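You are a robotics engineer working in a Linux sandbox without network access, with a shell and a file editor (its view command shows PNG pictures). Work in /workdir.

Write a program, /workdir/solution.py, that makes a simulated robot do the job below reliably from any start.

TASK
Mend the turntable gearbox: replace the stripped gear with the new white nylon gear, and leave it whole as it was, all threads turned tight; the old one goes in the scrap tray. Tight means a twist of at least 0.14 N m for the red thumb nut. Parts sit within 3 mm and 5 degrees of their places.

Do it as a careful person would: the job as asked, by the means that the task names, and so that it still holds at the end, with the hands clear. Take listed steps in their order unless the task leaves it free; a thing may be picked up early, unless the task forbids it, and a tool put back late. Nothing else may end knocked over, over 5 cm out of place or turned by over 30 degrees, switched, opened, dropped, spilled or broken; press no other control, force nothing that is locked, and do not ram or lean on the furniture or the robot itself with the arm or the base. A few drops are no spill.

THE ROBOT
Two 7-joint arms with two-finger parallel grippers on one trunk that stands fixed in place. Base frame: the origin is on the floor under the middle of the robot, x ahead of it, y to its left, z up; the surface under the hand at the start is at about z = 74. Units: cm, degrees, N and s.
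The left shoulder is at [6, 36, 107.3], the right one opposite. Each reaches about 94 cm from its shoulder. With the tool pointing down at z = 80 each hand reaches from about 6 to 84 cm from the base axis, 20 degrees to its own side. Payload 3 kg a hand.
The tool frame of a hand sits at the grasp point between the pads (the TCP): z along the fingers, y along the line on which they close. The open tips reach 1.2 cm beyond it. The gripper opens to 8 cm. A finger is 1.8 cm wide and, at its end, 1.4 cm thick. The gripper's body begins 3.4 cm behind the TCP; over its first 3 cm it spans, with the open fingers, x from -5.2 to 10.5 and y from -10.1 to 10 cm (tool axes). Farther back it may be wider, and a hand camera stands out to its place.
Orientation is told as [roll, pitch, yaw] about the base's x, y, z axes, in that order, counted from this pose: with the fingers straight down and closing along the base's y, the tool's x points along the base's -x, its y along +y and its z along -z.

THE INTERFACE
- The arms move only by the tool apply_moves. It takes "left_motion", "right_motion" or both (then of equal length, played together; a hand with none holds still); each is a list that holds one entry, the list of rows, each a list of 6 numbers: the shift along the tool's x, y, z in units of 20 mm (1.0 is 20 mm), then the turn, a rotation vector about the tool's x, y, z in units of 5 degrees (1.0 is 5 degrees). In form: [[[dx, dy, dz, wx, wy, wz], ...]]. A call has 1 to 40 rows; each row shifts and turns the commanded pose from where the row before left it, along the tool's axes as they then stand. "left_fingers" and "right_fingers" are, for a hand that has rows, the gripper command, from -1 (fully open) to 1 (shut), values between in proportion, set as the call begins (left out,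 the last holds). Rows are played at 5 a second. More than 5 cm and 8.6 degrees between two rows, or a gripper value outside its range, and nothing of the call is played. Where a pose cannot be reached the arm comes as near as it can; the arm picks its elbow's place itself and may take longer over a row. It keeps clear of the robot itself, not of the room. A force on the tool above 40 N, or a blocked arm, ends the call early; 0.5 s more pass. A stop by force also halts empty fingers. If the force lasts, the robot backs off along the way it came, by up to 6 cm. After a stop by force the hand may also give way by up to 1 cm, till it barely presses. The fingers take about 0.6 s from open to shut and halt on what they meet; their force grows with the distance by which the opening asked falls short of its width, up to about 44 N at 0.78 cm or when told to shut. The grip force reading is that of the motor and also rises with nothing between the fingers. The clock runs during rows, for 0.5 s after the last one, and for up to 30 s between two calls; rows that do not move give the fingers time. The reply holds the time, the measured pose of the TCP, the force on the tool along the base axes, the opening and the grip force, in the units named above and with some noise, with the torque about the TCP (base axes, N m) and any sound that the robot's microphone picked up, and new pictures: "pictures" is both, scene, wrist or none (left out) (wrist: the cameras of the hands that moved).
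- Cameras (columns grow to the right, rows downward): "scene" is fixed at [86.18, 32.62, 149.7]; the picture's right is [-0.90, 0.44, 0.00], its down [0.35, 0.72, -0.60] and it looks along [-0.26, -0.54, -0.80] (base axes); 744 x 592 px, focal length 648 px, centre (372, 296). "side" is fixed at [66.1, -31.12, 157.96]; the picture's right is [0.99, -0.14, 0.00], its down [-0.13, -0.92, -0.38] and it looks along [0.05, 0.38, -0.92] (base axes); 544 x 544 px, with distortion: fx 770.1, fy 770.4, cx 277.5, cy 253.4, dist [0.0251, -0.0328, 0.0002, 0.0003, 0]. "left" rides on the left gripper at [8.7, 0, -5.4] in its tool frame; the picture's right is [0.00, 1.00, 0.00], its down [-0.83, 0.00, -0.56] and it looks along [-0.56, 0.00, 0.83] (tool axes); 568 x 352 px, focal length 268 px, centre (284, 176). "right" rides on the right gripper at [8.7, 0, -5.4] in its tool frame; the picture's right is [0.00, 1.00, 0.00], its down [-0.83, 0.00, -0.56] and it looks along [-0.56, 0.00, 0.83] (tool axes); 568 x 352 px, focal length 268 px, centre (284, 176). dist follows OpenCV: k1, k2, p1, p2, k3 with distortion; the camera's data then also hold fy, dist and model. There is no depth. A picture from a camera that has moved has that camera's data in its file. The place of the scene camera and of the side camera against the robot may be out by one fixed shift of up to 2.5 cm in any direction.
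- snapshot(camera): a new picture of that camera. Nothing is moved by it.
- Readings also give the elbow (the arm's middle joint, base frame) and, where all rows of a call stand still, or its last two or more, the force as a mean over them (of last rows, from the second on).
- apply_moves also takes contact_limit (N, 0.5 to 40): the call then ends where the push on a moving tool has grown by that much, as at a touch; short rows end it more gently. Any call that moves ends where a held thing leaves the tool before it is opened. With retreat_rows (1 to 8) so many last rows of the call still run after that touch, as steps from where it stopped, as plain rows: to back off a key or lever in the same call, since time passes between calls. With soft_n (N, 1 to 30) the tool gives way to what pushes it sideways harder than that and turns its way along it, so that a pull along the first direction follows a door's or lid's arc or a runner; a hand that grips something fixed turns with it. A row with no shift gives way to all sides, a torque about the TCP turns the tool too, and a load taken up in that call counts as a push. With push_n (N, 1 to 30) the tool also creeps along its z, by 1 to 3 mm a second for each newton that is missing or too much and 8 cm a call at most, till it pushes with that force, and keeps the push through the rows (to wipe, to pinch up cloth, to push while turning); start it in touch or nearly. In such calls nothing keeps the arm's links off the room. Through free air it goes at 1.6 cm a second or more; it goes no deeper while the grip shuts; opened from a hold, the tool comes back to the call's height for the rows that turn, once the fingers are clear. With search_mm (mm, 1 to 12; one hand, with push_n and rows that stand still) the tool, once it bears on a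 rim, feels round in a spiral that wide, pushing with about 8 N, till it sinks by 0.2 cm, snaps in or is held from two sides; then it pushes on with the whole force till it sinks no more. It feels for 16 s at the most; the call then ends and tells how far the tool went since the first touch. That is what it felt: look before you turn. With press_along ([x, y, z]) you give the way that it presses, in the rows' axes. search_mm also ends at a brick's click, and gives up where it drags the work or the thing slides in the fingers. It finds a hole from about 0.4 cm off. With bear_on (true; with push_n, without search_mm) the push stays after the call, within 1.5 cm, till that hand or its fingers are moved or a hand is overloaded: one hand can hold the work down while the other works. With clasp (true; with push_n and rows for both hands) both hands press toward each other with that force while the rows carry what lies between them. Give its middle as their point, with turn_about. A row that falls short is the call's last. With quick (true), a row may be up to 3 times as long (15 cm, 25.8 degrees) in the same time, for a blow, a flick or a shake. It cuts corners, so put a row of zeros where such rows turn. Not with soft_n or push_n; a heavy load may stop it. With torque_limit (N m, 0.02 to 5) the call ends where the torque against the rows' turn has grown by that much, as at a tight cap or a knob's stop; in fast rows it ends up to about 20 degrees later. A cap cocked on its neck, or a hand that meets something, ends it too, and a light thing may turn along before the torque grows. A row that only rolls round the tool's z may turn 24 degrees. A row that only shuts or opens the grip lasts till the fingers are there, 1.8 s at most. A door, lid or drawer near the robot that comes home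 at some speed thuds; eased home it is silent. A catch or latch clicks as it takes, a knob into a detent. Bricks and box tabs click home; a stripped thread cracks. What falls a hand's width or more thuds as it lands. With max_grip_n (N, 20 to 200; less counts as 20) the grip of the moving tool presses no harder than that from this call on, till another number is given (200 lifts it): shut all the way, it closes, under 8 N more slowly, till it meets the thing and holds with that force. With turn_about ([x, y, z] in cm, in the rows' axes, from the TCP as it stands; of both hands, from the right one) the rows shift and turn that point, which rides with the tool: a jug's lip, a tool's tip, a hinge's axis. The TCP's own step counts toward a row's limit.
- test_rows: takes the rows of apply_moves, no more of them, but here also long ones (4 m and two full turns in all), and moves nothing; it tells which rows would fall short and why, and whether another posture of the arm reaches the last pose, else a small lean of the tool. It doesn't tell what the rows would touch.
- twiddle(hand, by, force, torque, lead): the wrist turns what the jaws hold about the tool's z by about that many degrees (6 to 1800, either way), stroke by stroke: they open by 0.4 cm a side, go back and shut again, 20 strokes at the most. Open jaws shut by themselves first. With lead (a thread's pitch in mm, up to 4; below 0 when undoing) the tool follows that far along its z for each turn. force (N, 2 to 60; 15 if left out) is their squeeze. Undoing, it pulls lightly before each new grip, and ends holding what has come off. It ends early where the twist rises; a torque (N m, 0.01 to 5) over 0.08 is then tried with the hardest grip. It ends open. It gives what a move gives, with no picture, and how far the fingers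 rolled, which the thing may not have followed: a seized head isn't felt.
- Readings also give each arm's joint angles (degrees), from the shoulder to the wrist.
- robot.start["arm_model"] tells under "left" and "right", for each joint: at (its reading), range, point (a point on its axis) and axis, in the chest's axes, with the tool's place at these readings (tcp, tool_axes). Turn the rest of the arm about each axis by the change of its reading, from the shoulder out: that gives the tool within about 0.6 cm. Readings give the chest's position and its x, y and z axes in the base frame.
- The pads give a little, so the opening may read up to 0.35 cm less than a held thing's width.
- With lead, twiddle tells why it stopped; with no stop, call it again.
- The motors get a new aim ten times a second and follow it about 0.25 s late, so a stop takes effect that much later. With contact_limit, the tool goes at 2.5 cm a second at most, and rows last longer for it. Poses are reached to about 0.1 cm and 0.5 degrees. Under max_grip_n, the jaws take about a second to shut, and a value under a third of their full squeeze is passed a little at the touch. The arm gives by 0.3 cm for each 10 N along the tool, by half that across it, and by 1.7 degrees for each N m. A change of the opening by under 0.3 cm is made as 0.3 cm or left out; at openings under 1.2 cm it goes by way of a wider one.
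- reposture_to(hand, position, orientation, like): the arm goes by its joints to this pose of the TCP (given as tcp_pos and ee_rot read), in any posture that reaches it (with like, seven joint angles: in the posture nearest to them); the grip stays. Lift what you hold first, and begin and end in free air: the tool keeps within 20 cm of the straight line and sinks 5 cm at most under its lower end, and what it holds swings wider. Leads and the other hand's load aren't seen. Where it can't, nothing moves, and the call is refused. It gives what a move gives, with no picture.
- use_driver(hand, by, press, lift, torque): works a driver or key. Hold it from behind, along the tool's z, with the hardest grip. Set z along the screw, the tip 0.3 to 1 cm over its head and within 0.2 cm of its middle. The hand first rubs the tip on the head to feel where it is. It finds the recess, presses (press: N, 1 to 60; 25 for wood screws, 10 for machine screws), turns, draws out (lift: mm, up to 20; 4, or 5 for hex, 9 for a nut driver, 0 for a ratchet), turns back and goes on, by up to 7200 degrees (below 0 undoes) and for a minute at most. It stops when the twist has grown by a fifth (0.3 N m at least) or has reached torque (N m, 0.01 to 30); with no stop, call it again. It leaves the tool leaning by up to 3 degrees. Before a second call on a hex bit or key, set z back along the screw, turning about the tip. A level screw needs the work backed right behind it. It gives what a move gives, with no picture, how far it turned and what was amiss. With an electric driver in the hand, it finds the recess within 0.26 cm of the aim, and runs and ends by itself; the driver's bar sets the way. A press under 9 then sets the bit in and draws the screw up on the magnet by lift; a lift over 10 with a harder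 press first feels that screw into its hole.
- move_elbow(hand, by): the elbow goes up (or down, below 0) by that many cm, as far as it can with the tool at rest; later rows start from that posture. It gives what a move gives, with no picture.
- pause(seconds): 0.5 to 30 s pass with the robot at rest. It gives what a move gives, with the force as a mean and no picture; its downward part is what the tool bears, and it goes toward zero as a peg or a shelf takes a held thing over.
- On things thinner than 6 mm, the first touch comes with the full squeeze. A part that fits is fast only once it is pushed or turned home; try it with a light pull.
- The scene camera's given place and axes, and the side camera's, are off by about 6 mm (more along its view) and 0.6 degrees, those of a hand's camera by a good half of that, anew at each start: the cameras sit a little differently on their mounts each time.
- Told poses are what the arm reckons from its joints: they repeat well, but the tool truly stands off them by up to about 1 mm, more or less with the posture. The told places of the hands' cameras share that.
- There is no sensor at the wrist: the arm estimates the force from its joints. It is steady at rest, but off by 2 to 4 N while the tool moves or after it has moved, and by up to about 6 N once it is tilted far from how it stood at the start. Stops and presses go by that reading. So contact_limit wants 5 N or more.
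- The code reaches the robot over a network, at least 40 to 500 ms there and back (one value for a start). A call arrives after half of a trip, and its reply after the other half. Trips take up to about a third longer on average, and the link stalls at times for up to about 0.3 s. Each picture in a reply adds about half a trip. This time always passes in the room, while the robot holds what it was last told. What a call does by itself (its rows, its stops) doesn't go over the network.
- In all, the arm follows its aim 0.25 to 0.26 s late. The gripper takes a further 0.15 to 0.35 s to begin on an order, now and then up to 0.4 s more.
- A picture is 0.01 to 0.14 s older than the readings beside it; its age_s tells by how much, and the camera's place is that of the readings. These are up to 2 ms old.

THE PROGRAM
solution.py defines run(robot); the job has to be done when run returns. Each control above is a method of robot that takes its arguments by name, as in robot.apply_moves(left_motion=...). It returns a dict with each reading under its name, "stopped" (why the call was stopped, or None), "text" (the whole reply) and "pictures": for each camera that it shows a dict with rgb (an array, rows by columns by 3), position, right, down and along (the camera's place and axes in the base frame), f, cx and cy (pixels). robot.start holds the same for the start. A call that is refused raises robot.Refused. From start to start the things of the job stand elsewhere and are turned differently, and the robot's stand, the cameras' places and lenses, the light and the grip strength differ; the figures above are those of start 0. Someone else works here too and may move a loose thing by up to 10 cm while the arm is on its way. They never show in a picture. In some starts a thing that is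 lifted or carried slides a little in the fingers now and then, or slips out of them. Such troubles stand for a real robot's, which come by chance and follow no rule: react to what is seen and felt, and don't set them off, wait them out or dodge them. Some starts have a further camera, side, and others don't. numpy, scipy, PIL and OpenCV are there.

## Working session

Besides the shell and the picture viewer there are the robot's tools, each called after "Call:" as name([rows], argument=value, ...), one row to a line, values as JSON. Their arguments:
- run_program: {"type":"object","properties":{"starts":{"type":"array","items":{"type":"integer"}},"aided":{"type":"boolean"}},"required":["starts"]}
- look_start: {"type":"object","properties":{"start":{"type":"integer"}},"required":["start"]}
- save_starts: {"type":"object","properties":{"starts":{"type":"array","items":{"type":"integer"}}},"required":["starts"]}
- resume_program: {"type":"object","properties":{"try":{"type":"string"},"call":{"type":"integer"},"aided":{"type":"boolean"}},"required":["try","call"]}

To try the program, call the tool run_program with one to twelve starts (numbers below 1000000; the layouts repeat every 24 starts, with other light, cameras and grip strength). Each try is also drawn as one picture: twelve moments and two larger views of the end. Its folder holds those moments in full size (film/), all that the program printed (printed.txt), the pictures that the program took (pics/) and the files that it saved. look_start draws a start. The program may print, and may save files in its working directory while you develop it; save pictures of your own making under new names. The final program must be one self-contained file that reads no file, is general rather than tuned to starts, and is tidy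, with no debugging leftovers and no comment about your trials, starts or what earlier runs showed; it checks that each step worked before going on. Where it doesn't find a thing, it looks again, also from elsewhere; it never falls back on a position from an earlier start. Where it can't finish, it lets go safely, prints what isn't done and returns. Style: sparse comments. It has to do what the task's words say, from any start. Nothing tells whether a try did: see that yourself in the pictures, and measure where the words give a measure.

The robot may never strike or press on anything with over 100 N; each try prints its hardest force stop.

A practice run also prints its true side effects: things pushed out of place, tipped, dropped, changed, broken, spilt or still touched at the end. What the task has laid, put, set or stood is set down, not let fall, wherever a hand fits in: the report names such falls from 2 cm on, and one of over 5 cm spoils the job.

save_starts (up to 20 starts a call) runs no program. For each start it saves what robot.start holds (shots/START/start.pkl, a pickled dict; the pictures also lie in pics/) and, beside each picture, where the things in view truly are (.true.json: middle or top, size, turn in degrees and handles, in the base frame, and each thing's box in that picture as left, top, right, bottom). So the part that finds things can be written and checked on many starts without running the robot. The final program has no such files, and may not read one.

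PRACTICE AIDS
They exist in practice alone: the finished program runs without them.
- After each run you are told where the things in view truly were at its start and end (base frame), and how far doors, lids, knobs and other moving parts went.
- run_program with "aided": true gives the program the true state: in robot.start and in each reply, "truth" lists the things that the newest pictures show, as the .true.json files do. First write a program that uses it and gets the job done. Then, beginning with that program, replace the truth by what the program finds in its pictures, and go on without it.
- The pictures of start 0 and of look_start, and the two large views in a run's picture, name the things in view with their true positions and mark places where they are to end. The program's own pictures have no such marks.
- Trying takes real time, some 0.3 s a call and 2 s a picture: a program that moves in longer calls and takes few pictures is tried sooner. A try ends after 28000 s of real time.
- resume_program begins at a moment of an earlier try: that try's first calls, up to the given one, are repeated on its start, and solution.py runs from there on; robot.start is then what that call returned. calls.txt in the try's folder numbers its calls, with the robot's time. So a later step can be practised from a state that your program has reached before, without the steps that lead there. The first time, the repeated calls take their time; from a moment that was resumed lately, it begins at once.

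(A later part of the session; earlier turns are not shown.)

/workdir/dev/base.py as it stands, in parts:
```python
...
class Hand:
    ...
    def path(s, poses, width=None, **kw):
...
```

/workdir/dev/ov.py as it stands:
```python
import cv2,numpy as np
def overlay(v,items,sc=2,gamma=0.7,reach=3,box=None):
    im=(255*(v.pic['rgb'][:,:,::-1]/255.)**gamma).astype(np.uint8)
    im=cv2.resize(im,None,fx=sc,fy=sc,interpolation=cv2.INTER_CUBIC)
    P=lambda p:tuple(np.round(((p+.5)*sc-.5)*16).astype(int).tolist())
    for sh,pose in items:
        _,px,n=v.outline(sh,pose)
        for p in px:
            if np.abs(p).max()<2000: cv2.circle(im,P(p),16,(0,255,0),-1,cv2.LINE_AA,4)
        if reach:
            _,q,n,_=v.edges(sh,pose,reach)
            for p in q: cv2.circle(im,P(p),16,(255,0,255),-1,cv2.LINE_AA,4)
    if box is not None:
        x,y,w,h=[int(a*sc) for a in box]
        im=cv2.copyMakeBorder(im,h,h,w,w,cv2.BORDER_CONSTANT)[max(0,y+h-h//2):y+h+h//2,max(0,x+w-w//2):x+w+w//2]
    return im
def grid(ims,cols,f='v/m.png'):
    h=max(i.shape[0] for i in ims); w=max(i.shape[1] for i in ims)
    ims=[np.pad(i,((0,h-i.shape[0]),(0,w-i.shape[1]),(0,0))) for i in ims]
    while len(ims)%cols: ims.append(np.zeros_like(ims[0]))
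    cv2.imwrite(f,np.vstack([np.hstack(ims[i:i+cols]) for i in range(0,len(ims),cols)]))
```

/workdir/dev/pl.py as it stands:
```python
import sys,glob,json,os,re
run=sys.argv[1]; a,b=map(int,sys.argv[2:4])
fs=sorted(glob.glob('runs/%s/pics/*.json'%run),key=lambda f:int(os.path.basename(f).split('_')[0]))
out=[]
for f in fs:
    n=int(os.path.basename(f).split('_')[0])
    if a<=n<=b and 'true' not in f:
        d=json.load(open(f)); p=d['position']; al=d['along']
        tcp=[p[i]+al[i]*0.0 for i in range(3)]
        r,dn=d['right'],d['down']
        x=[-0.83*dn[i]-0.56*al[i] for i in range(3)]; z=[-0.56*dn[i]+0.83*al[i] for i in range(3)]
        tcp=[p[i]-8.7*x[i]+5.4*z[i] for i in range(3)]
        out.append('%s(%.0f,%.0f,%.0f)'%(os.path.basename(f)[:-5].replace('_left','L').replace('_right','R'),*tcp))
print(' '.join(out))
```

Call:
run_program(starts=[731207,48216,905113,260402,577779,13444,842357,399990,650023,118808,987657,304450])

```text
start 731207: the program ran to its end; ended at 1121 s after 598 calls; force stops 0; side effects: none; picture: runs/051_start731207/film.png
truly, at the start (base frame, cm): gearbox case middle [65.4, 5.2, 77.4], turned 10.0 degrees; brass gear middle [62.7, 2.9, 78.4], turned 10.0 degrees; white nylon gear middle [75.1, 23.8, 75.0], turned -16.0 degrees; black gear middle [69.3, 4.1, 78.4], turned 10.0 degrees; gearbox cover middle [65.7, 3.4, 79.8], turned 10.0 degrees; red thumb nut middle [58.6, 2.1, 80.9], turned 10.0 degrees; red thumb nut middle [72.8, 4.8, 80.9], turned 10.0 degrees; stripped gear middle [66.0, 3.5, 78.4], turned 10.0 degrees; scrap tray top [68.1, -12.4, 74.4], turned -89.0 degrees; scrap tray middle [68.1, -12.4, 75.4], turned -89.0 degrees; orange t-shirt middle [76.5, -26.5, 76.6],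 its own corners (two of the hem, then the upper outer ends) [[77.9, -16.6, 74.2], [70.8, -31.6, 74.2], [73.5, -32.6, 75.6], [82.7, -21.9, 74.1]], the middle of its top edge [74.1, -38.8, 74.8], 20% lying open; blue t-shirt middle [74.5, 38.4, 76.6], its own corners (two of the hem, then the upper outer ends) [[65.7, 43.1, 74.2], [77.3, 31.3, 74.2], [79.2, 33.5, 75.6], [72.3, 45.8, 74.1]], the middle of its top edge [85.2, 32.0, 74.8], 20% lying open
truly, at the end (base frame, cm): gearbox case middle [65.4, 5.2, 77.4], turned 11.0 degrees; brass gear middle [62.8, 2.9, 78.4], turned 11.0 degrees; white nylon gear middle [66.1, 3.5, 78.4], turned 66.0 degrees; black gear middle [69.4, 4.1, 78.4], turned 11.0 degrees; gearbox cover middle [65.8, 3.4, 79.8], turned 11.0 degrees; red thumb nut middle [58.7, 2.1, 80.9], turned -129.0 degrees; red thumb nut middle [72.8, 4.8, 80.9], turned -20.0 degrees; stripped gear middle [68.0, -12.3, 75.4], turned -60.0 degrees; scrap tray top [68.1, -12.4, 74.4], turned -89.0 degrees; blue t-shirt middle [74.5, 38.4, 76.6], its own corners (two of the hem, then the upper outer ends) [[65.7, 43.1, 74.2], [77.3, 31.3, 74.2], [79.2, 33.5, 75.6], [72.3, 45.8, 74.1]], the middle of its top edge [85.2, 32.0, 74.8], 20% lying open; orange t-shirt middle [76.5, -26.5, 76.6], its own corners (two of the hem, then the upper outer ends) [[77.9, -16.6, 74.2], [70.8, -31.6, 74.2], [73.5, -32.6, 75.6], [82.7, -21.9, 74.1]], the middle of its top edge [74.1, -38.8, 74.8], 20% lying open; scrap tray middle [68.1, -12.4, 75.4], turned -89.0 degrees; folded teal t-shirt middle [73.4, 63.1, 77.1], turned -89.0 degrees; folded teal t-shirt middle [73.7, 62.3, 75.0], turned -91.0 degrees

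start 48216: the program ran to its end; ended at 1281 s after 686 calls; force stops 0; side effects: none; picture: runs/051_start48216/film.png
truly, at the start (base frame, cm): gearbox case middle [79.3, -4.3, 77.4], turned 3.0 degrees; brass gear middle [76.4, -6.3, 78.4], turned 3.0 degrees; white nylon gear middle [76.8, 10.8, 75.0], turned -8.0 degrees; black gear middle [83.1, -5.9, 78.4], turned 3.0 degrees; gearbox cover middle [79.4, -6.1, 79.8], turned 3.0 degrees; red thumb nut middle [72.2, -6.5, 80.9], turned 3.0 degrees; red thumb nut middle [86.6, -5.8, 80.9], turned 3.0 degrees; stripped gear middle [79.7, -6.1, 78.4], turned 3.0 degrees; scrap tray top [79.2, -19.2, 74.4], turned -90.0 degrees; blue t-shirt middle [74.5, 28.4, 76.6], its own corners (two of the hem, then the upper outer ends) [[65.7, 33.1, 74.2], [77.3, 21.3, 74.2], [79.2, 23.5, 75.6], [72.3, 35.8, 74.1]], the middle of its top edge [85.2, 22.0, 74.8], 20% lying open; orange t-shirt middle [76.5, -36.5, 76.6], its own corners (two of the hem, then the upper outer ends) [[77.9, -26.6, 74.2], [70.8, -41.6, 74.2], [73.5, -42.6, 75.6], [82.7, -31.9, 74.1]], the middle of its top edge [74.1, -48.8, 74.8], 20% lying open; scrap tray middle [79.2, -19.2, 75.4], turned -90.0 degrees; rack jaw middle [88.5, 7.5, 76.5], turned 165.0 degrees; folded teal t-shirt middle [73.4, 53.1, 77.1], turned -89.0 degrees
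truly, at the end (base frame, cm): gearbox case middle [79.4, -4.3, 77.4], turned 3.0 degrees; brass gear middle [76.5, -6.2, 78.4], turned 3.0 degrees; white nylon gear middle [79.8, -6.0, 78.4], turned -47.0 degrees; black gear middle [83.2, -5.9, 78.4], turned 3.0 degrees; gearbox cover middle [79.5, -6.1, 79.8], turned 3.0 degrees; red thumb nut middle [72.3, -6.5, 80.9], turned -23.0 degrees; red thumb nut middle [86.7, -5.7, 80.9], turned -122.0 degrees; stripped gear middle [79.0, -19.1, 75.4], turned -73.0 degrees; scrap tray top [79.2, -19.2, 74.4], turned -90.0 degrees; blue t-shirt middle [74.5, 28.4, 76.6], its own corners (two of the hem, then the upper outer ends) [[65.7, 33.1, 74.2], [77.3, 21.3, 74.2], [79.2, 23.5, 75.6], [72.3, 35.8, 74.1]], the middle of its top edge [85.2, 22.0, 74.8], 20% lying open; orange t-shirt middle [76.5, -36.5, 76.6], its own corners (two of the hem, then the upper outer ends) [[77.9, -26.6, 74.2], [70.8, -41.6, 74.2], [73.5, -42.6, 75.6], [82.7, -31.9, 74.1]], the middle of its top edge [74.1, -48.8, 74.8], 20% lying open; folded teal t-shirt middle [73.4, 53.1, 77.1], turned -89.0 degrees; folded teal t-shirt middle [73.7, 52.3, 75.0], turned -91.0 degrees; scrap tray middle [79.2, -19.2, 75.4], turned -90.0 degrees

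start 905113: the program ran to its end; ended at 1231 s after 620 calls; force stops 0; side effects: none; picture: runs/051_start905113/film.png
truly, at the start (base frame, cm): gearbox case middle [66.6, -4.0, 77.4], turned -15.0 degrees; brass gear middle [63.2, -5.0, 78.4], turned -15.0 degrees; white nylon gear middle [78.6, 9.5, 75.0], turned 0.0 degrees; black gear middle [69.7, -6.7, 78.4], turned -15.0 degrees; gearbox cover middle [66.1, -5.8, 79.8], turned -15.0 degrees; red thumb nut middle [59.2, -3.9, 80.9], turned -15.0 degrees; red thumb nut middle [73.1, -7.6, 80.9], turned -15.0 degrees; stripped gear middle [66.4, -5.8, 78.4], turned -15.0 degrees; scrap tray top [71.9, -18.5, 74.4], turned -88.0 degrees; blue t-shirt middle [74.5, 28.4, 76.6], its own corners (two of the hem, then the upper outer ends) [[65.7, 33.1, 74.2], [77.3, 21.3, 74.2], [79.2, 23.5, 75.6], [72.3, 35.8, 74.1]], the middle of its top edge [85.2, 22.0, 74.8], 20% lying open; scrap tray middle [71.9, -18.5, 75.4], turned -88.0 degrees; orange t-shirt middle [76.5, -36.5, 76.6], its own corners (two of the hem, then the upper outer ends) [[77.9, -26.6, 74.2], [70.8, -41.6, 74.2], [73.5, -42.6, 75.6], [82.7, -31.9, 74.1]], the middle of its top edge [74.1, -48.8, 74.8], 20% lying open
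truly, at the end (base frame, cm): gearbox case middle [66.6, -4.0, 77.4], turned -15.0 degrees; brass gear middle [63.3, -4.9, 78.4], turned -15.0 degrees; white nylon gear middle [66.4, -5.8, 78.4], turned -56.0 degrees; black gear middle [69.7, -6.6, 78.4], turned -15.0 degrees; gearbox cover middle [66.2, -5.7, 79.8], turned -15.0 degrees; red thumb nut middle [59.2, -3.8, 80.9], turned -39.0 degrees; red thumb nut middle [73.1, -7.6, 80.9], turned -26.0 degrees; stripped gear middle [71.8, -18.4, 75.4], turned -14.0 degrees; scrap tray top [71.9, -18.5, 74.4], turned -88.0 degrees; blue t-shirt middle [74.5, 28.4, 76.6], its own corners (two of the hem, then the upper outer ends) [[65.7, 33.1, 74.2], [77.3, 21.3, 74.2], [79.2, 23.5, 75.6], [72.3, 35.8, 74.1]], the middle of its top edge [85.2, 22.0, 74.8], 20% lying open; orange t-shirt middle [76.5, -36.5, 76.6], its own corners (two of the hem, then the upper outer ends) [[77.9, -26.6, 74.2], [70.8, -41.6, 74.2], [73.5, -42.6, 75.6], [82.7, -31.9, 74.1]], the middle of its top edge [74.1, -48.8, 74.8], 20% lying open; scrap tray middle [71.9, -18.5, 75.4], turned -88.0 degrees; folded teal t-shirt middle [73.4, 53.1, 77.1], turned -89.0 degrees; folded teal t-shirt middle [73.7, 52.3, 75.0], turned -91.0 degrees

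start 260402: the program ran to its end; ended at 1266 s after 625 calls; force stops 0; side effects: none; picture: runs/051_start260402/film.png
truly, at the start (base frame, cm): gearbox case middle [66.8, -0.7, 77.4], turned -14.0 degrees; brass gear middle [63.4, -1.7, 78.4], turned -14.0 degrees; white nylon gear middle [75.5, 11.2, 75.0], turned 19.0 degrees; black gear middle [70.0, -3.3, 78.4], turned -14.0 degrees; gearbox cover middle [66.4, -2.5, 79.8], turned -14.0 degrees; red thumb nut middle [59.4, -0.8, 80.9], turned -14.0 degrees; red thumb nut middle [73.4, -4.1, 80.9], turned -14.0 degrees; stripped gear middle [66.7, -2.5, 78.4], turned -14.0 degrees; scrap tray top [70.7, -14.8, 74.4], turned 15.0 degrees; blue t-shirt middle [74.5, 28.4, 76.6], its own corners (two of the hem, then the upper outer ends) [[65.7, 33.1, 74.2], [77.3, 21.3, 74.2], [79.2, 23.5, 75.6], [72.3, 35.8, 74.1]], the middle of its top edge [85.2, 22.0, 74.8], 20% lying open; scrap tray middle [70.7, -14.8, 75.4], turned 15.0 degrees; folded teal t-shirt middle [73.4, 53.1, 77.1], turned -89.0 degrees; folded teal t-shirt middle [73.7, 52.3, 75.0], turned -91.0 degrees; orange t-shirt middle [76.5, -36.5, 76.6], its own corners (two of the hem, then the upper outer ends) [[77.9, -26.6, 74.2], [70.8, -41.6, 74.2], [73.5, -42.6, 75.6], [82.7, -31.9, 74.1]], the middle of its top edge [74.1, -48.8, 74.8], 20% lying open; rack jaw middle [88.5, 7.5, 76.5], turned 165.0 degrees
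truly, at the end (base frame, cm): gearbox case middle [66.8, -0.6, 77.4], turned -15.0 degrees; brass gear middle [63.4, -1.5, 78.4], turned -15.0 degrees; white nylon gear middle [66.6, -2.3, 78.4], turned -105.0 degrees; black gear middle [69.9, -3.2, 78.4], turned -15.0 degrees; gearbox cover middle [66.3, -2.3, 79.8], turned -15.0 degrees; red thumb nut middle [59.4, -0.4, 80.9], turned 106.0 degrees; red thumb nut middle [73.3, -4.2, 80.9], turned -27.0 degrees; stripped gear middle [70.8, -14.7, 75.4], turned 31.0 degrees; scrap tray top [70.7, -14.8, 74.4], turned 15.0 degrees; blue t-shirt middle [74.5, 28.4, 76.6], its own corners (two of the hem, then the upper outer ends) [[65.7, 33.1, 74.2], [77.3, 21.3, 74.2], [79.2, 23.5, 75.6], [72.3, 35.8, 74.1]], the middle of its top edge [85.2, 22.0, 74.8], 20% lying open; orange t-shirt middle [76.5, -36.5, 76.6], its own corners (two of the hem, then the upper outer ends) [[77.9, -26.6, 74.2], [70.8, -41.6, 74.2], [73.5, -42.6, 75.6], [82.7, -31.9, 74.1]], the middle of its top edge [74.1, -48.8, 74.8], 20% lying open; folded teal t-shirt middle [73.4, 53.1, 77.1], turned -89.0 degrees; scrap tray middle [70.7, -14.8, 75.4], turned 15.0 degrees; folded teal t-shirt middle [73.7, 52.3, 75.0], turned -91.0 degrees

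start 577779: the program ran to its end; ended at 1193 s after 614 calls; force stops 0; side effects: none; picture: runs/051_start577779/film.png
truly, at the start (base frame, cm): gearbox case middle [62.1, 3.8, 77.4], turned 58.0 degrees; brass gear middle [62.1, 0.3, 78.4], turned 58.0 degrees; white nylon gear middle [77.9, 7.6, 75.0], turned 14.0 degrees; black gear middle [65.6, 6.0, 78.4], turned 58.0 degrees; gearbox cover middle [63.7, 2.8, 79.8], turned 58.0 degrees; red thumb nut middle [59.9, -3.3, 80.9], turned 58.0 degrees; red thumb nut middle [67.5, 9.0, 80.9], turned 58.0 degrees; stripped gear middle [63.8, 3.1, 78.4], turned 58.0 degrees; scrap tray top [71.8, -16.4, 74.4], turned -21.0 degrees; blue t-shirt middle [74.5, 28.4, 76.6], its own corners (two of the hem, then the upper outer ends) [[65.7, 33.1, 74.2], [77.3, 21.3, 74.2], [79.2, 23.5, 75.6], [72.3, 35.8, 74.1]], the middle of its top edge [85.2, 22.0, 74.8], 20% lying open; scrap tray middle [71.8, -16.4, 75.4], turned -21.0 degrees; orange t-shirt middle [76.5, -36.5, 76.6], its own corners (two of the hem, then the upper outer ends) [[77.9, -26.6, 74.2], [70.8, -41.6, 74.2], [73.5, -42.6, 75.6], [82.7, -31.9, 74.1]], the middle of its top edge [74.1, -48.8, 74.8], 20% lying open; folded teal t-shirt middle [73.4, 53.1, 77.1], turned -89.0 degrees
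truly, at the end (base frame, cm): gearbox case middle [62.1, 3.7, 77.4], turned 58.0 degrees; brass gear middle [62.1, 0.3, 78.4], turned 58.0 degrees; white nylon gear middle [63.8, 3.1, 78.4], turned -21.0 degrees; black gear middle [65.6, 5.9, 78.4], turned 58.0 degrees; gearbox cover middle [63.7, 2.8, 79.8], turned 58.0 degrees; red thumb nut middle [59.9, -3.3, 80.9], turned -78.0 degrees; red thumb nut middle [67.4, 8.9, 80.9], turned 60.0 degrees; stripped gear middle [72.0, -16.3, 75.4], turned 14.0 degrees; scrap tray top [71.8, -16.4, 74.4], turned -21.0 degrees; blue t-shirt middle [74.5, 28.4, 76.6], its own corners (two of the hem, then the upper outer ends) [[65.7, 33.1, 74.2], [77.3, 21.3, 74.2], [79.2, 23.5, 75.6], [72.3, 35.8, 74.1]], the middle of its top edge [85.2, 22.0, 74.8], 20% lying open; orange t-shirt middle [76.5, -36.5, 76.6], its own corners (two of the hem, then the upper outer ends) [[77.9, -26.6, 74.2], [70.8, -41.6, 74.2], [73.5, -42.6, 75.6], [82.7, -31.9, 74.1]], the middle of its top edge [74.1, -48.8, 74.8], 20% lying open; scrap tray middle [71.8, -16.4, 75.4], turned -21.0 degrees

start 13444: the program ran to its end; ended at 1387 s after 680 calls; force stops 0; side effects: none; picture: runs/051_start13444/film.png
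truly, at the start (base frame, cm): gearbox case middle [72.4, 6.7, 77.4], turned -32.0 degrees; brass gear middle [68.9, 6.7, 78.4], turned -32.0 degrees; white nylon gear middle [84.1, 21.1, 75.0], turned 13.0 degrees; black gear middle [74.6, 3.2, 78.4], turned -32.0 degrees; gearbox cover middle [71.5, 5.2, 79.8], turned -32.0 degrees; red thumb nut middle [65.3, 8.9, 80.9], turned -32.0 degrees; red thumb nut middle [77.6, 1.4, 80.9], turned -32.0 degrees; stripped gear middle [71.7, 5.0, 78.4], turned -32.0 degrees; scrap tray top [74.1, -12.0, 74.4], turned -106.0 degrees; scrap tray middle [74.1, -12.0, 75.4], turned -106.0 degrees; orange t-shirt middle [81.5, -26.5, 76.6], its own corners (two of the hem, then the upper outer ends) [[82.9, -16.6, 74.2], [75.8, -31.6, 74.2], [78.5, -32.6, 75.6], [87.7, -21.9, 74.1]], the middle of its top edge [79.1, -38.8, 74.8], 20% lying open; blue t-shirt middle [79.5, 38.4, 76.6], its own corners (two of the hem, then the upper outer ends) [[70.7, 43.1, 74.2], [82.3, 31.3, 74.2], [84.2, 33.5, 75.6], [77.3, 45.8, 74.1]], the middle of its top edge [90.2, 32.0, 74.8], 20% lying open
truly, at the end (base frame, cm): gearbox case middle [72.4, 6.7, 77.4], turned -32.0 degrees; brass gear middle [69.0, 6.7, 78.4], turned -32.0 degrees; white nylon gear middle [71.7, 5.0, 78.4], turned -61.0 degrees; black gear middle [74.6, 3.2, 78.4], turned -32.0 degrees; gearbox cover middle [71.5, 5.1, 79.8], turned -32.0 degrees; red thumb nut middle [65.3, 8.9, 80.9], turned -70.0 degrees; red thumb nut middle [77.6, 1.4, 80.9], turned -167.0 degrees; stripped gear middle [74.0, -11.9, 75.4], turned -75.0 degrees; scrap tray top [74.1, -11.9, 74.4], turned -106.0 degrees; blue t-shirt middle [79.5, 38.4, 76.6], its own corners (two of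 the hem, then the upper outer ends) [[70.7, 43.1, 74.2], [82.3, 31.3, 74.2], [84.2, 33.5, 75.6], [77.3, 45.8, 74.1]], the middle of its top edge [90.2, 32.0, 74.8], 20% lying open; orange t-shirt middle [81.5, -26.5, 76.6], its own corners (two of the hem, then the upper outer ends) [[82.9, -16.6, 74.2], [75.8, -31.6, 74.2], [78.5, -32.6, 75.6], [87.7, -21.9, 74.1]], the middle of its top edge [79.1, -38.8, 74.8], 20% lying open; scrap tray middle [74.1, -11.9, 75.4], turned -106.0 degrees

start 842357: the program ran to its end; ended at 1316 s after 658 calls; force stops 0; side effects: none; picture: runs/051_start842357/film.png
truly, at the start (base frame, cm): gearbox case middle [66.8, -9.7, 77.4], turned -17.0 degrees; brass gear middle [63.4, -10.6, 78.4], turned -17.0 degrees; white nylon gear middle [77.2, 7.3, 75.0], turned -25.0 degrees; black gear middle [69.9, -12.5, 78.4], turned -17.0 degrees; gearbox cover middle [66.3, -11.4, 79.8], turned -17.0 degrees; red thumb nut middle [59.4, -9.4, 80.9], turned -17.0 degrees; red thumb nut middle [73.2, -13.5, 80.9], turned -17.0 degrees; stripped gear middle [66.6, -11.5, 78.4], turned -17.0 degrees; scrap tray top [73.8, -24.7, 74.4], turned -93.0 degrees; orange t-shirt middle [76.5, -41.5, 76.6], its own corners (two of the hem, then the upper outer ends) [[77.9, -31.6, 74.2], [70.8, -46.6, 74.2], [73.5, -47.6, 75.6], [82.7, -36.9, 74.1]], the middle of its top edge [74.1, -53.8, 74.8], 20% lying open; scrap tray middle [73.8, -24.7, 75.4], turned -93.0 degrees; blue t-shirt middle [74.5, 23.4, 76.6], its own corners (two of the hem, then the upper outer ends) [[65.7, 28.1, 74.2], [77.3, 16.3, 74.2], [79.2, 18.5, 75.6], [72.3, 30.8, 74.1]], the middle of its top edge [85.2, 17.0, 74.8], 20% lying open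; rack jaw middle [88.5, 2.5, 76.5], turned 165.0 degrees
truly, at the end (base frame, cm): gearbox case middle [66.8, -9.7, 77.4], turned -17.0 degrees; brass gear middle [63.4, -10.5, 78.4], turned -17.0 degrees; white nylon gear middle [66.6, -11.4, 78.4], turned -87.0 degrees; black gear middle [69.8, -12.4, 78.4], turned -17.0 degrees; gearbox cover middle [66.3, -11.4, 79.8], turned -17.0 degrees; red thumb nut middle [59.4, -9.3, 80.9], turned -27.0 degrees; red thumb nut middle [73.2, -13.4, 80.9], turned -29.0 degrees; stripped gear middle [73.6, -25.6, 75.4], turned -75.0 degrees; scrap tray top [73.8, -24.7, 74.4], turned -93.0 degrees; folded teal t-shirt middle [73.4, 48.1, 77.1], turned -89.0 degrees; blue t-shirt middle [74.5, 23.4, 76.6], its own corners (two of the hem, then the upper outer ends) [[65.7, 28.1, 74.2], [77.3, 16.3, 74.2], [79.2, 18.5, 75.6], [72.3, 30.8, 74.1]], the middle of its top edge [85.2, 17.0, 74.8], 20% lying open; scrap tray middle [73.8, -24.7, 75.4], turned -93.0 degrees; orange t-shirt middle [76.5, -41.5, 76.6], its own corners (two of the hem, then the upper outer ends) [[77.9, -31.6, 74.2], [70.8, -46.6, 74.2], [73.5, -47.6, 75.6], [82.7, -36.9, 74.1]], the middle of its top edge [74.1, -53.8, 74.8], 20% lying open; folded teal t-shirt middle [73.7, 47.3, 75.0], turned -91.0 degrees

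start 399990: the program ran to its end; ended at 1246 s after 606 calls; force stops 0; side effects: none; picture: runs/051_start399990/film.png
truly, at the start (base frame, cm): gearbox case middle [69.3, 9.8, 77.4], turned 3.0 degrees; brass gear middle [66.4, 7.9, 78.4], turned 3.0 degrees; white nylon gear middle [79.7, 22.9, 75.0], turned -24.0 degrees; black gear middle [73.1, 8.2, 78.4], turned 3.0 degrees; gearbox cover middle [69.4, 8.0, 79.8], turned 3.0 degrees; red thumb nut middle [62.2, 7.7, 80.9], turned 3.0 degrees; red thumb nut middle [76.6, 8.3, 80.9], turned 3.0 degrees; stripped gear middle [69.7, 8.0, 78.4], turned 3.0 degrees; scrap tray top [77.7, -6.1, 74.4], turned 83.0 degrees; scrap tray middle [77.7, -6.1, 75.4], turned 83.0 degrees; orange t-shirt middle [76.5, -26.5, 76.6], its own corners (two of the hem, then the upper outer ends) [[77.9, -16.6, 74.2], [70.8, -31.6, 74.2], [73.5, -32.6, 75.6], [82.7, -21.9, 74.1]], the middle of its top edge [74.1, -38.8, 74.8], 20% lying open; blue t-shirt middle [74.5, 38.4, 76.6], its own corners (two of the hem, then the upper outer ends) [[65.7, 43.1, 74.2], [77.3, 31.3, 74.2], [79.2, 33.5, 75.6], [72.3, 45.8, 74.1]], the middle of its top edge [85.2, 32.0, 74.8], 20% lying open; rack jaw middle [88.5, 17.5, 76.5], turned 165.0 degrees
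truly, at the end (base frame, cm): gearbox case middle [69.4, 9.9, 77.4], turned 2.0 degrees; brass gear middle [66.5, 8.0, 78.4], turned 2.0 degrees; white nylon gear middle [69.8, 8.1, 78.4], turned -108.0 degrees; black gear middle [73.2, 8.2, 78.4], turned 2.0 degrees; gearbox cover middle [69.5, 8.1, 79.8], turned 2.0 degrees; red thumb nut middle [62.3, 7.8, 80.9], turned 16.0 degrees; red thumb nut middle [76.7, 8.4, 80.9], turned -120.0 degrees; stripped gear middle [77.8, -6.1, 75.4], turned 1.0 degrees; scrap tray top [77.7, -6.1, 74.4], turned 83.0 degrees; blue t-shirt middle [74.5, 38.4, 76.6], its own corners (two of the hem, then the upper outer ends) [[65.7, 43.1, 74.2], [77.3, 31.3, 74.2], [79.2, 33.5, 75.6], [72.3, 45.8, 74.1]], the middle of its top edge [85.2, 32.0, 74.8], 20% lying open; orange t-shirt middle [76.5, -26.5, 76.6], its own corners (two of the hem, then the upper outer ends) [[77.9, -16.6, 74.2], [70.8, -31.6, 74.2], [73.5, -32.6, 75.6], [82.7, -21.9, 74.1]], the middle of its top edge [74.1, -38.8, 74.8], 20% lying open; folded teal t-shirt middle [73.4, 63.1, 77.1], turned -89.0 degrees; folded teal t-shirt middle [73.7, 62.3, 75.0], turned -91.0 degrees

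start 650023: the program ran to its end; ended at 1272 s after 664 calls; force stops 0; side effects: none; picture: runs/051_start650023/film.png
truly, at the start (base frame, cm): gearbox case middle [74.2, -6.3, 77.4], turned -1.0 degrees; brass gear middle [71.1, -8.1, 78.4], turned -1.0 degrees; white nylon gear middle [76.1, 4.4, 75.0], turned -5.0 degrees; black gear middle [77.8, -8.2, 78.4], turned -1.0 degrees; gearbox cover middle [74.1, -8.1, 79.8], turned -1.0 degrees; red thumb nut middle [66.9, -8.0, 80.9], turned -1.0 degrees; red thumb nut middle [81.3, -8.3, 80.9], turned -1.0 degrees; stripped gear middle [74.4, -8.1, 78.4], turned -1.0 degrees; scrap tray top [72.2, -22.1, 74.4], turned -85.0 degrees; scrap tray middle [72.2, -22.1, 75.4], turned -85.0 degrees; blue t-shirt middle [74.5, 23.4, 76.6], its own corners (two of the hem, then the upper outer ends) [[65.7, 28.1, 74.2], [77.3, 16.3, 74.2], [79.2, 18.5, 75.6], [72.3, 30.8, 74.1]], the middle of its top edge [85.2, 17.0, 74.8], 20% lying open
truly, at the end (base frame, cm): gearbox case middle [74.2, -6.3, 77.4], turned -1.0 degrees; brass gear middle [71.2, -8.0, 78.4], turned -1.0 degrees; white nylon gear middle [74.4, -8.0, 78.4], turned -91.0 degrees; black gear middle [77.8, -8.1, 78.4], turned -1.0 degrees; gearbox cover middle [74.2, -8.0, 79.8], turned -1.0 degrees; red thumb nut middle [67.0, -8.0, 80.9], turned 155.0 degrees; red thumb nut middle [81.4, -8.2, 80.9], turned -37.0 degrees; stripped gear middle [72.1, -22.0, 75.4], turned -30.0 degrees; scrap tray top [72.2, -22.1, 74.4], turned -85.0 degrees; folded teal t-shirt middle [73.4, 48.1, 77.1], turned -89.0 degrees; scrap tray middle [72.2, -22.1, 75.4], turned -85.0 degrees; blue t-shirt middle [74.5, 23.4, 76.6],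 its own corners (two of the hem, then the upper outer ends) [[65.7, 28.1, 74.2], [77.3, 16.3, 74.2], [79.2, 18.5, 75.6], [72.3, 30.8, 74.1]], the middle of its top edge [85.2, 17.0, 74.8], 20% lying open; orange t-shirt middle [76.5, -41.5, 76.6], its own corners (two of the hem, then the upper outer ends) [[77.9, -31.6, 74.2], [70.8, -46.6, 74.2], [73.5, -47.6, 75.6], [82.7, -36.9, 74.1]], the middle of its top edge [74.1, -53.8, 74.8], 20% lying open; folded teal t-shirt middle [73.7, 47.3, 75.0], turned -91.0 degrees

start 118808: the program ran to its end; ended at 1301 s after 701 calls; force stops 0; side effects: none; picture: runs/051_start118808/film.png
truly, at the start (base frame, cm): gearbox case middle [74.8, 2.1, 77.4], turned -8.0 degrees; brass gear middle [71.5, 0.7, 78.4], turned -8.0 degrees; white nylon gear middle [76.2, 16.4, 75.0], turned -16.0 degrees; black gear middle [78.2, -0.3, 78.4], turned -8.0 degrees; gearbox cover middle [74.5, 0.3, 79.8], turned -8.0 degrees; red thumb nut middle [67.4, 1.3, 80.9], turned -8.0 degrees; red thumb nut middle [81.6, -0.8, 80.9], turned -8.0 degrees; stripped gear middle [74.8, 0.2, 78.4], turned -8.0 degrees; scrap tray top [69.2, -14.0, 74.4], turned -122.0 degrees; blue t-shirt middle [74.5, 33.4, 76.6], its own corners (two of the hem, then the upper outer ends) [[65.7, 38.1, 74.2], [77.3, 26.3, 74.2], [79.2, 28.5, 75.6], [72.3, 40.8, 74.1]], the middle of its top edge [85.2, 27.0, 74.8], 20% lying open; scrap tray middle [69.2, -14.0, 75.4], turned -122.0 degrees; orange t-shirt middle [76.5, -31.5, 76.6], its own corners (two of the hem, then the upper outer ends) [[77.9, -21.6, 74.2], [70.8, -36.6, 74.2], [73.5, -37.6, 75.6], [82.7, -26.9, 74.1]], the middle of its top edge [74.1, -43.8, 74.8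], 20% lying open; rack jaw middle [88.5, 12.5, 76.5], turned 165.0 degrees; folded teal t-shirt middle [73.4, 58.1, 77.1], turned -89.0 degrees
truly, at the end (base frame, cm): gearbox case middle [74.8, 2.1, 77.4], turned -9.0 degrees; brass gear middle [71.5, 0.8, 78.4], turned -9.0 degrees; white nylon gear middle [74.8, 0.3, 78.4], turned -99.0 degrees; black gear middle [78.2, -0.2, 78.4], turned -8.0 degrees; gearbox cover middle [74.5, 0.3, 79.8], turned -9.0 degrees; red thumb nut middle [67.4, 1.4, 80.9], turned 13.0 degrees; red thumb nut middle [81.6, -0.8, 80.9], turned -10.0 degrees; stripped gear middle [69.2, -14.0, 75.4], turned -30.0 degrees; scrap tray top [69.2, -14.0, 74.4], turned -122.0 degrees; blue t-shirt middle [74.5, 33.4, 76.6], its own corners (two of the hem, then the upper outer ends) [[65.7, 38.1, 74.2], [77.3, 26.3, 74.2], [79.2, 28.5, 75.6], [72.3, 40.8, 74.1]], the middle of its top edge [85.2, 27.0, 74.8], 20% lying open; orange t-shirt middle [76.5, -31.5, 76.6], its own corners (two of the hem, then the upper outer ends) [[77.9, -21.6, 74.2], [70.8, -36.6, 74.2], [73.5, -37.6, 75.6], [82.7, -26.9, 74.1]], the middle of its top edge [74.1, -43.8, 74.8], 20% lying open; scrap tray middle [69.2, -14.0, 75.4], turned -122.0 degrees; folded teal t-shirt middle [73.4, 58.1, 77.1], turned -89.0 degrees; folded teal t-shirt middle [73.7, 57.3, 75.0], turned -91.0 degrees

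start 987657: the program ran to its end; ended at 1187 s after 630 calls; force stops 0; side effects: none; picture: runs/051_start987657/film.png
truly, at the start (base frame, cm): gearbox case middle [64.3, -3.7, 77.4], turned 21.0 degrees; brass gear middle [62.1, -6.5, 78.4], turned 21.0 degrees; white nylon gear middle [77.8, 13.9, 75.0], turned 25.0 degrees; black gear middle [68.4, -4.1, 78.4], turned 21.0 degrees; gearbox cover middle [64.9, -5.4, 79.8], turned 21.0 degrees; red thumb nut middle [58.2, -8.0, 80.9], turned 21.0 degrees; red thumb nut middle [71.6, -2.8, 80.9], turned 21.0 degrees; stripped gear middle [65.2, -5.3, 78.4], turned 21.0 degrees; scrap tray top [69.0, -22.2, 74.4], turned -96.0 degrees; blue t-shirt middle [74.5, 28.4, 76.6], its own corners (two of the hem, then the upper outer ends) [[65.7, 33.1, 74.2], [77.3, 21.3, 74.2], [79.2, 23.5, 75.6], [72.3, 35.8, 74.1]], the middle of its top edge [85.2, 22.0, 74.8], 20% lying open; scrap tray middle [69.0, -22.2, 75.4], turned -96.0 degrees; orange t-shirt middle [76.5, -36.5, 76.6], its own corners (two of the hem, then the upper outer ends) [[77.9, -26.6, 74.2], [70.8, -41.6, 74.2], [73.5, -42.6, 75.6], [82.7, -31.9, 74.1]], the middle of its top edge [74.1, -48.8, 74.8], 20% lying open; rack jaw middle [88.5, 7.5, 76.5], turned 165.0 degrees
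truly, at the end (base frame, cm): gearbox case middle [64.3, -3.8, 77.4], turned 21.0 degrees; brass gear middle [62.1, -6.5, 78.4], turned 21.0 degrees; white nylon gear middle [65.2, -5.3, 78.4], turned -9.0 degrees; black gear middle [68.4, -4.1, 78.4], turned 21.0 degrees; gearbox cover middle [64.9, -5.4, 79.8], turned 21.0 degrees; red thumb nut middle [58.2, -8.0, 80.9], turned -116.0 degrees; red thumb nut middle [71.6, -2.9, 80.9], turned 45.0 degrees; stripped gear middle [68.9, -21.9, 75.4], turned -60.0 degrees; scrap tray top [69.0, -22.2, 74.4], turned -96.0 degrees; scrap tray middle [69.0, -22.2, 75.4], turned -96.0 degrees; blue t-shirt middle [74.5, 28.4, 76.6], its own corners (two of the hem, then the upper outer ends) [[65.7, 33.1, 74.2], [77.3, 21.3, 74.2], [79.2, 23.5, 75.6], [72.3, 35.8, 74.1]], the middle of its top edge [85.2, 22.0, 74.8], 20% lying open; orange t-shirt middle [76.5, -36.5, 76.6], its own corners (two of the hem, then the upper outer ends) [[77.9, -26.6, 74.2], [70.8, -41.6, 74.2], [73.5, -42.6, 75.6], [82.7, -31.9, 74.1]], the middle of its top edge [74.1, -48.8, 74.8], 20% lying open; folded teal t-shirt middle [73.4, 53.1, 77.1], turned -89.0 degrees; folded teal t-shirt middle [73.7, 52.3, 75.0], turned -91.0 degrees

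start 304450: the program ran to its end; ended at 1460 s after 719 calls; force stops 0; side effects: none; picture: runs/051_start304450/film.png
truly, at the start (base frame, cm): gearbox case middle [74.3, -4.9, 77.4], turned 0.0 degrees; brass gear middle [71.3, -6.7, 78.4], turned 0.0 degrees; white nylon gear middle [81.1, 8.6, 75.0], turned 1.0 degrees; black gear middle [78.0, -6.7, 78.4], turned 0.0 degrees; gearbox cover middle [74.3, -6.7, 79.8], turned 0.0 degrees; red thumb nut middle [67.1, -6.7, 80.9], turned 0.0 degrees; red thumb nut middle [81.5, -6.7, 80.9], turned 0.0 degrees; stripped gear middle [74.6, -6.7, 78.4], turned 0.0 degrees; scrap tray top [75.3, -18.1, 74.4], turned -96.0 degrees; blue t-shirt middle [79.5, 28.4, 76.6], its own corners (two of the hem, then the upper outer ends) [[70.7, 33.1, 74.2], [82.3, 21.3, 74.2], [84.2, 23.5, 75.6], [77.3, 35.8, 74.1]], the middle of its top edge [90.2, 22.0, 74.8], 20% lying open; orange t-shirt middle [81.5, -36.5, 76.6], its own corners (two of the hem, then the upper outer ends) [[82.9, -26.6, 74.2], [75.8, -41.6, 74.2], [78.5, -42.6, 75.6], [87.7, -31.9, 74.1]], the middle of its top edge [79.1, -48.8, 74.8], 20% lying open; scrap tray middle [75.3, -18.1, 75.4], turned -96.0 degrees
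truly, at the end (base frame, cm): gearbox case middle [74.3, -4.8, 77.4], turned 0.0 degrees; brass gear middle [71.3, -6.6, 78.4], turned 0.0 degrees; white nylon gear middle [74.6, -6.5, 78.4], turned -9.0 degrees; black gear middle [78.0, -6.5, 78.4], turned 1.0 degrees; gearbox cover middle [74.3, -6.6, 79.8], turned 0.0 degrees; red thumb nut middle [67.1, -6.6, 80.9], turned -25.0 degrees; red thumb nut middle [81.5, -6.5, 80.9], turned -140.0 degrees; stripped gear middle [75.2, -17.9, 75.4], turned -15.0 degrees; scrap tray top [75.3, -18.1, 74.4], turned -96.0 degrees; blue t-shirt middle [79.5, 28.4, 76.6], its own corners (two of the hem, then the upper outer ends) [[70.7, 33.1, 74.2], [82.3, 21.3, 74.2], [84.2, 23.5, 75.6], [77.3, 35.8, 74.1]], the middle of its top edge [90.2, 22.0, 74.8], 20% lying open; scrap tray middle [75.3, -18.1, 75.4], turned -96.0 degrees; orange t-shirt middle [81.5, -36.5, 76.6], its own corners (two of the hem, then the upper outer ends) [[82.9, -26.6, 74.2], [75.8, -41.6, 74.2], [78.5, -42.6, 75.6], [87.7, -31.9, 74.1]], the middle of its top edge [79.1, -48.8, 74.8], 20% lying open; folded teal t-shirt middle [78.4, 53.1, 77.1], turned -89.0 degrees; folded teal t-shirt middle [78.7, 52.3, 75.0], turned -91.0 degrees
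```

```bash
cd /workdir; cat runs/051_start*/printed.txt | wc -c; for d in runs/051_start*; do s=$(basename $d); echo "== $s $(python dev/pl.py $s 0 2000 | tr ' ' '\n' | awk -F'[(,)]' '$4<=80' | tr '\n' ' ')"; done
cat > /tmp/mm.py <<'E'
import sys,glob,cv2,numpy as np
sys.path.insert(0,'dev')
from ov import grid
ims=[]
for a in sys.argv[2:]:
    run,n=a.split(':')
    f=glob.glob('runs/%s/pics/%03d_*.png'%(run,int(n)))[0]
    im=cv2.imread(f); im=(255*(im/255.)**0.8).astype(np.uint8); cv2.putText(im,run+' '+f.split('/')[-1],(3,14),0,0.5,(255,255,255),1,cv2.LINE_AA); ims.append(im)
grid(ims,int(sys.argv[1]))
E
python dev/pl.py 049_start104 520 580; python dev/pl.py 049_start106 490 600; python dev/pl.py 049_start108 440 530;python dev/pl.py 049_start109 400 460; python dev/pl.py 050_start116 620 670; python dev/pl.py 050_start117 395 450
```

```text
0
== 051_start118808 332L(76,16,79) 449R(60,18,78) 518R(64,14,78) 620R(60,-9,78) 663R(60,-10,78) 
== 051_start13444 339L(84,21,78) 462R(63,-1,78) 538L(75,14,78) 646L(65,-7,78) 
== 051_start260402 279L(76,11,78) 395R(61,14,78) 473R(61,-16,78) 512R(58,-21,78) 610R(60,-10,78) 
== 051_start304450 348L(81,9,79) 383L(85,-0,79) 501R(65,12,78) 583R(68,7,78) 684R(66,-15,78) 
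== 051_start399990 294L(80,23,78) 414R(68,-1,78) 487L(64,-6,78) 592L(69,-7,78) 
== 051_start48216 342L(77,10,79) 457R(62,12,78) 533R(63,-16,78) 639R(67,9,78) 
== 051_start577779 294L(78,7,78) 410R(75,-3,78) 488R(69,-6,78) 590L(59,19,77) 
== 051_start650023 330L(76,4,79) 445R(60,15,78) 517R(63,-20,78) 621R(61,8,78) 
== 051_start731207 288L(75,24,78) 403R(62,17,78) 479L(66,12,78) 583L(73,14,78) 
== 051_start842357 281L(77,7,79) 396R(65,6,78) 472R(64,-20,78) 512R(60,-18,78) 619R(72,3,78) 
== 051_start905113 284L(78,9,79) 401R(61,16,79) 477R(64,10,78) 576R(61,-13,78) 
== 051_start987657 293L(78,14,78) 413R(63,11,78) 488R(72,-12,78) 592R(78,-10,78) 
522L(66,1,86) 525L(66,1,86) 528L(73,10,85) 532L(73,9,78) 536L(77,9,86) 539L(74,13,86) 542L(69,11,86) 546L(70,6,86) 549L(75,0,86) 552L(74,5,86) 555L(79,7,86) 558L(78,4,86) 561L(66,1,86) 564L(66,1,86) 567L(77,3,85) 571L(78,3,78)
492L(62,21,86) 495L(64,16,86) 498L(64,20,86) 501L(62,25,86) 505L(66,27,86) 508L(69,24,86) 513L(66,18,78) 532L(78,6,86) 535L(78,9,86) 538L(74,7,86) 541L(75,2,86) 544L(70,-7,86) 547L(70,-7,86) 550L(77,5,85) 555L(77,6,77) 574L(65,5,86) 577L(64,10,86) 580L(69,12,86) 584L(71,7,86) 588R(70,-7,86) 591R(70,-7,86) 594R(68,8,85) 598R(68,8,78)
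441R(71,5,86) 444R(71,5,86) 447R(63,-6,86) 451R(63,-7,78) 497R(61,-4,86) 500R(60,-9,86) 503R(65,-10,86) 506R(67,-6,86) 509R(71,5,86) 512R(71,5,86) 516R(64,-7,85) 520R(64,-7,78)
400R(67,3,86) 403R(67,9,86) 406R(67,9,86) 409R(70,0,85) 413R(70,-0,78) 417R(74,1,86) 421R(72,-4,86) 424R(67,-2,86) 427R(67,3,86) 430R(60,3,86) 433R(60,-2,86) 436R(65,-3,86) 439R(67,2,86) 442R(67,9,86) 446R(67,9,86) 449R(63,0,85) 453R(63,0,78)
622R(70,-7,86) 625R(73,-19,86) 629R(73,-19,78) 634R(77,-19,86) 637R(74,-23,86) 640R(69,-21,86) 643R(71,-16,86) 646R(68,-20,86) 649R(66,-25,86) 652R(70,-28,86) 655R(73,-24,86) 658R(70,-7,86) 661R(70,-7,86) 664R(69,-24,85) 668R(70,-24,78)
395R(67,-1,86) 398R(67,-1,86) 401R(60,12,85) 405R(60,11,78) 409R(57,14,86) 412R(57,9,86) 415R(62,8,86) 419R(64,13,86) 423R(59,22,86) 426R(59,17,86) 429R(54,17,86) 434R(53,21,86) 437R(66,-1,86) 441R(67,-1,86) 444R(56,20,86) 448R(57,20,78)
```

View /workdir/runs/051_start304450/film.png

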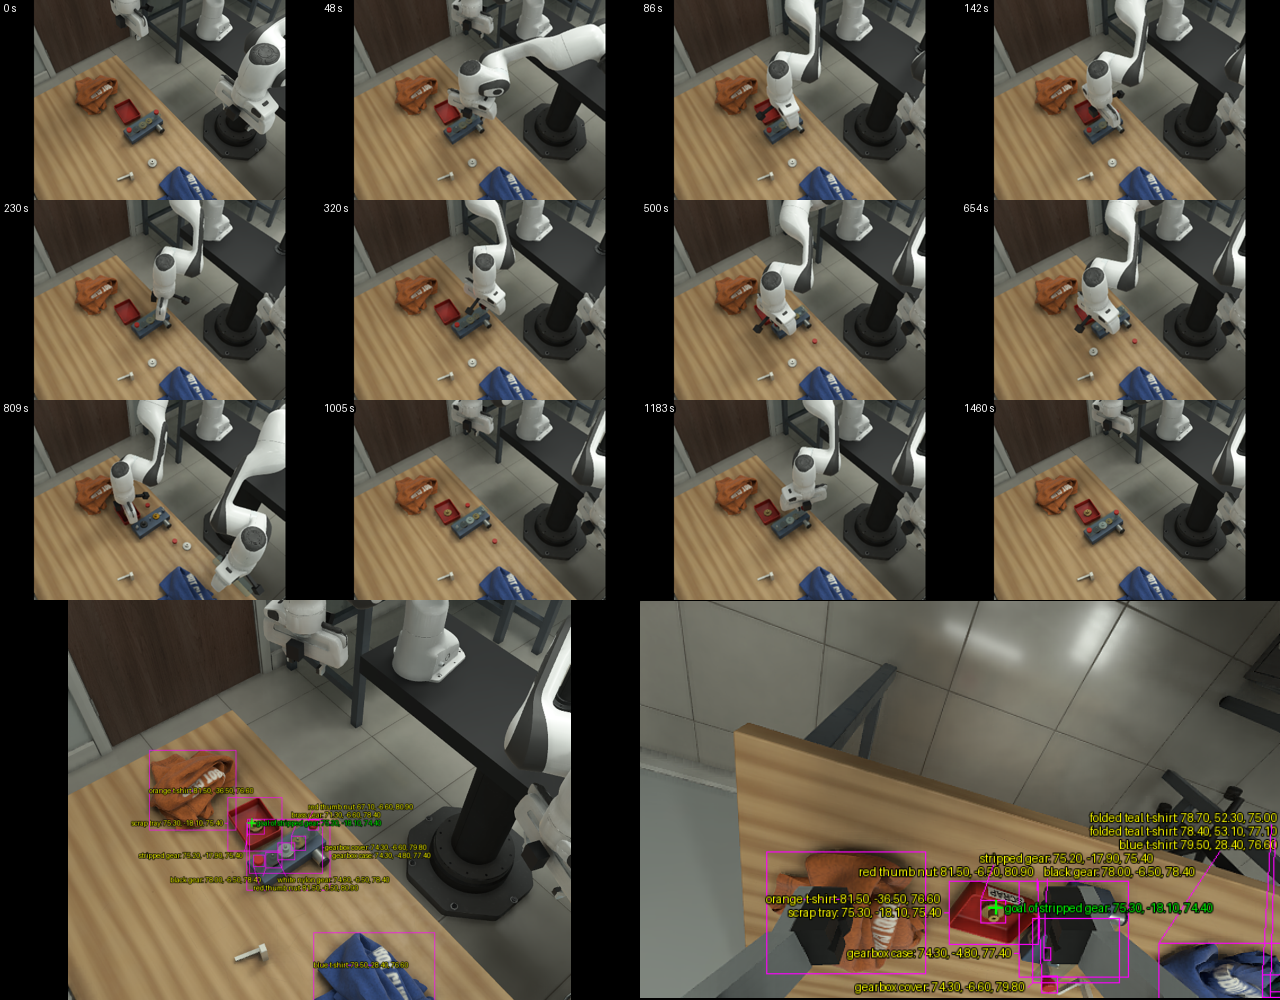

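```bash
cd /workdir; python /tmp/mm.py 3 049_start104:532 049_start109:413 050_start116:629 050_start117:405 051_start118808:620 051_start260402:473 051_start304450:348 051_start842357:472 049_start106:492 049_start106:513 049_start108:451 049_start108:497
```

```text
(no output)
```

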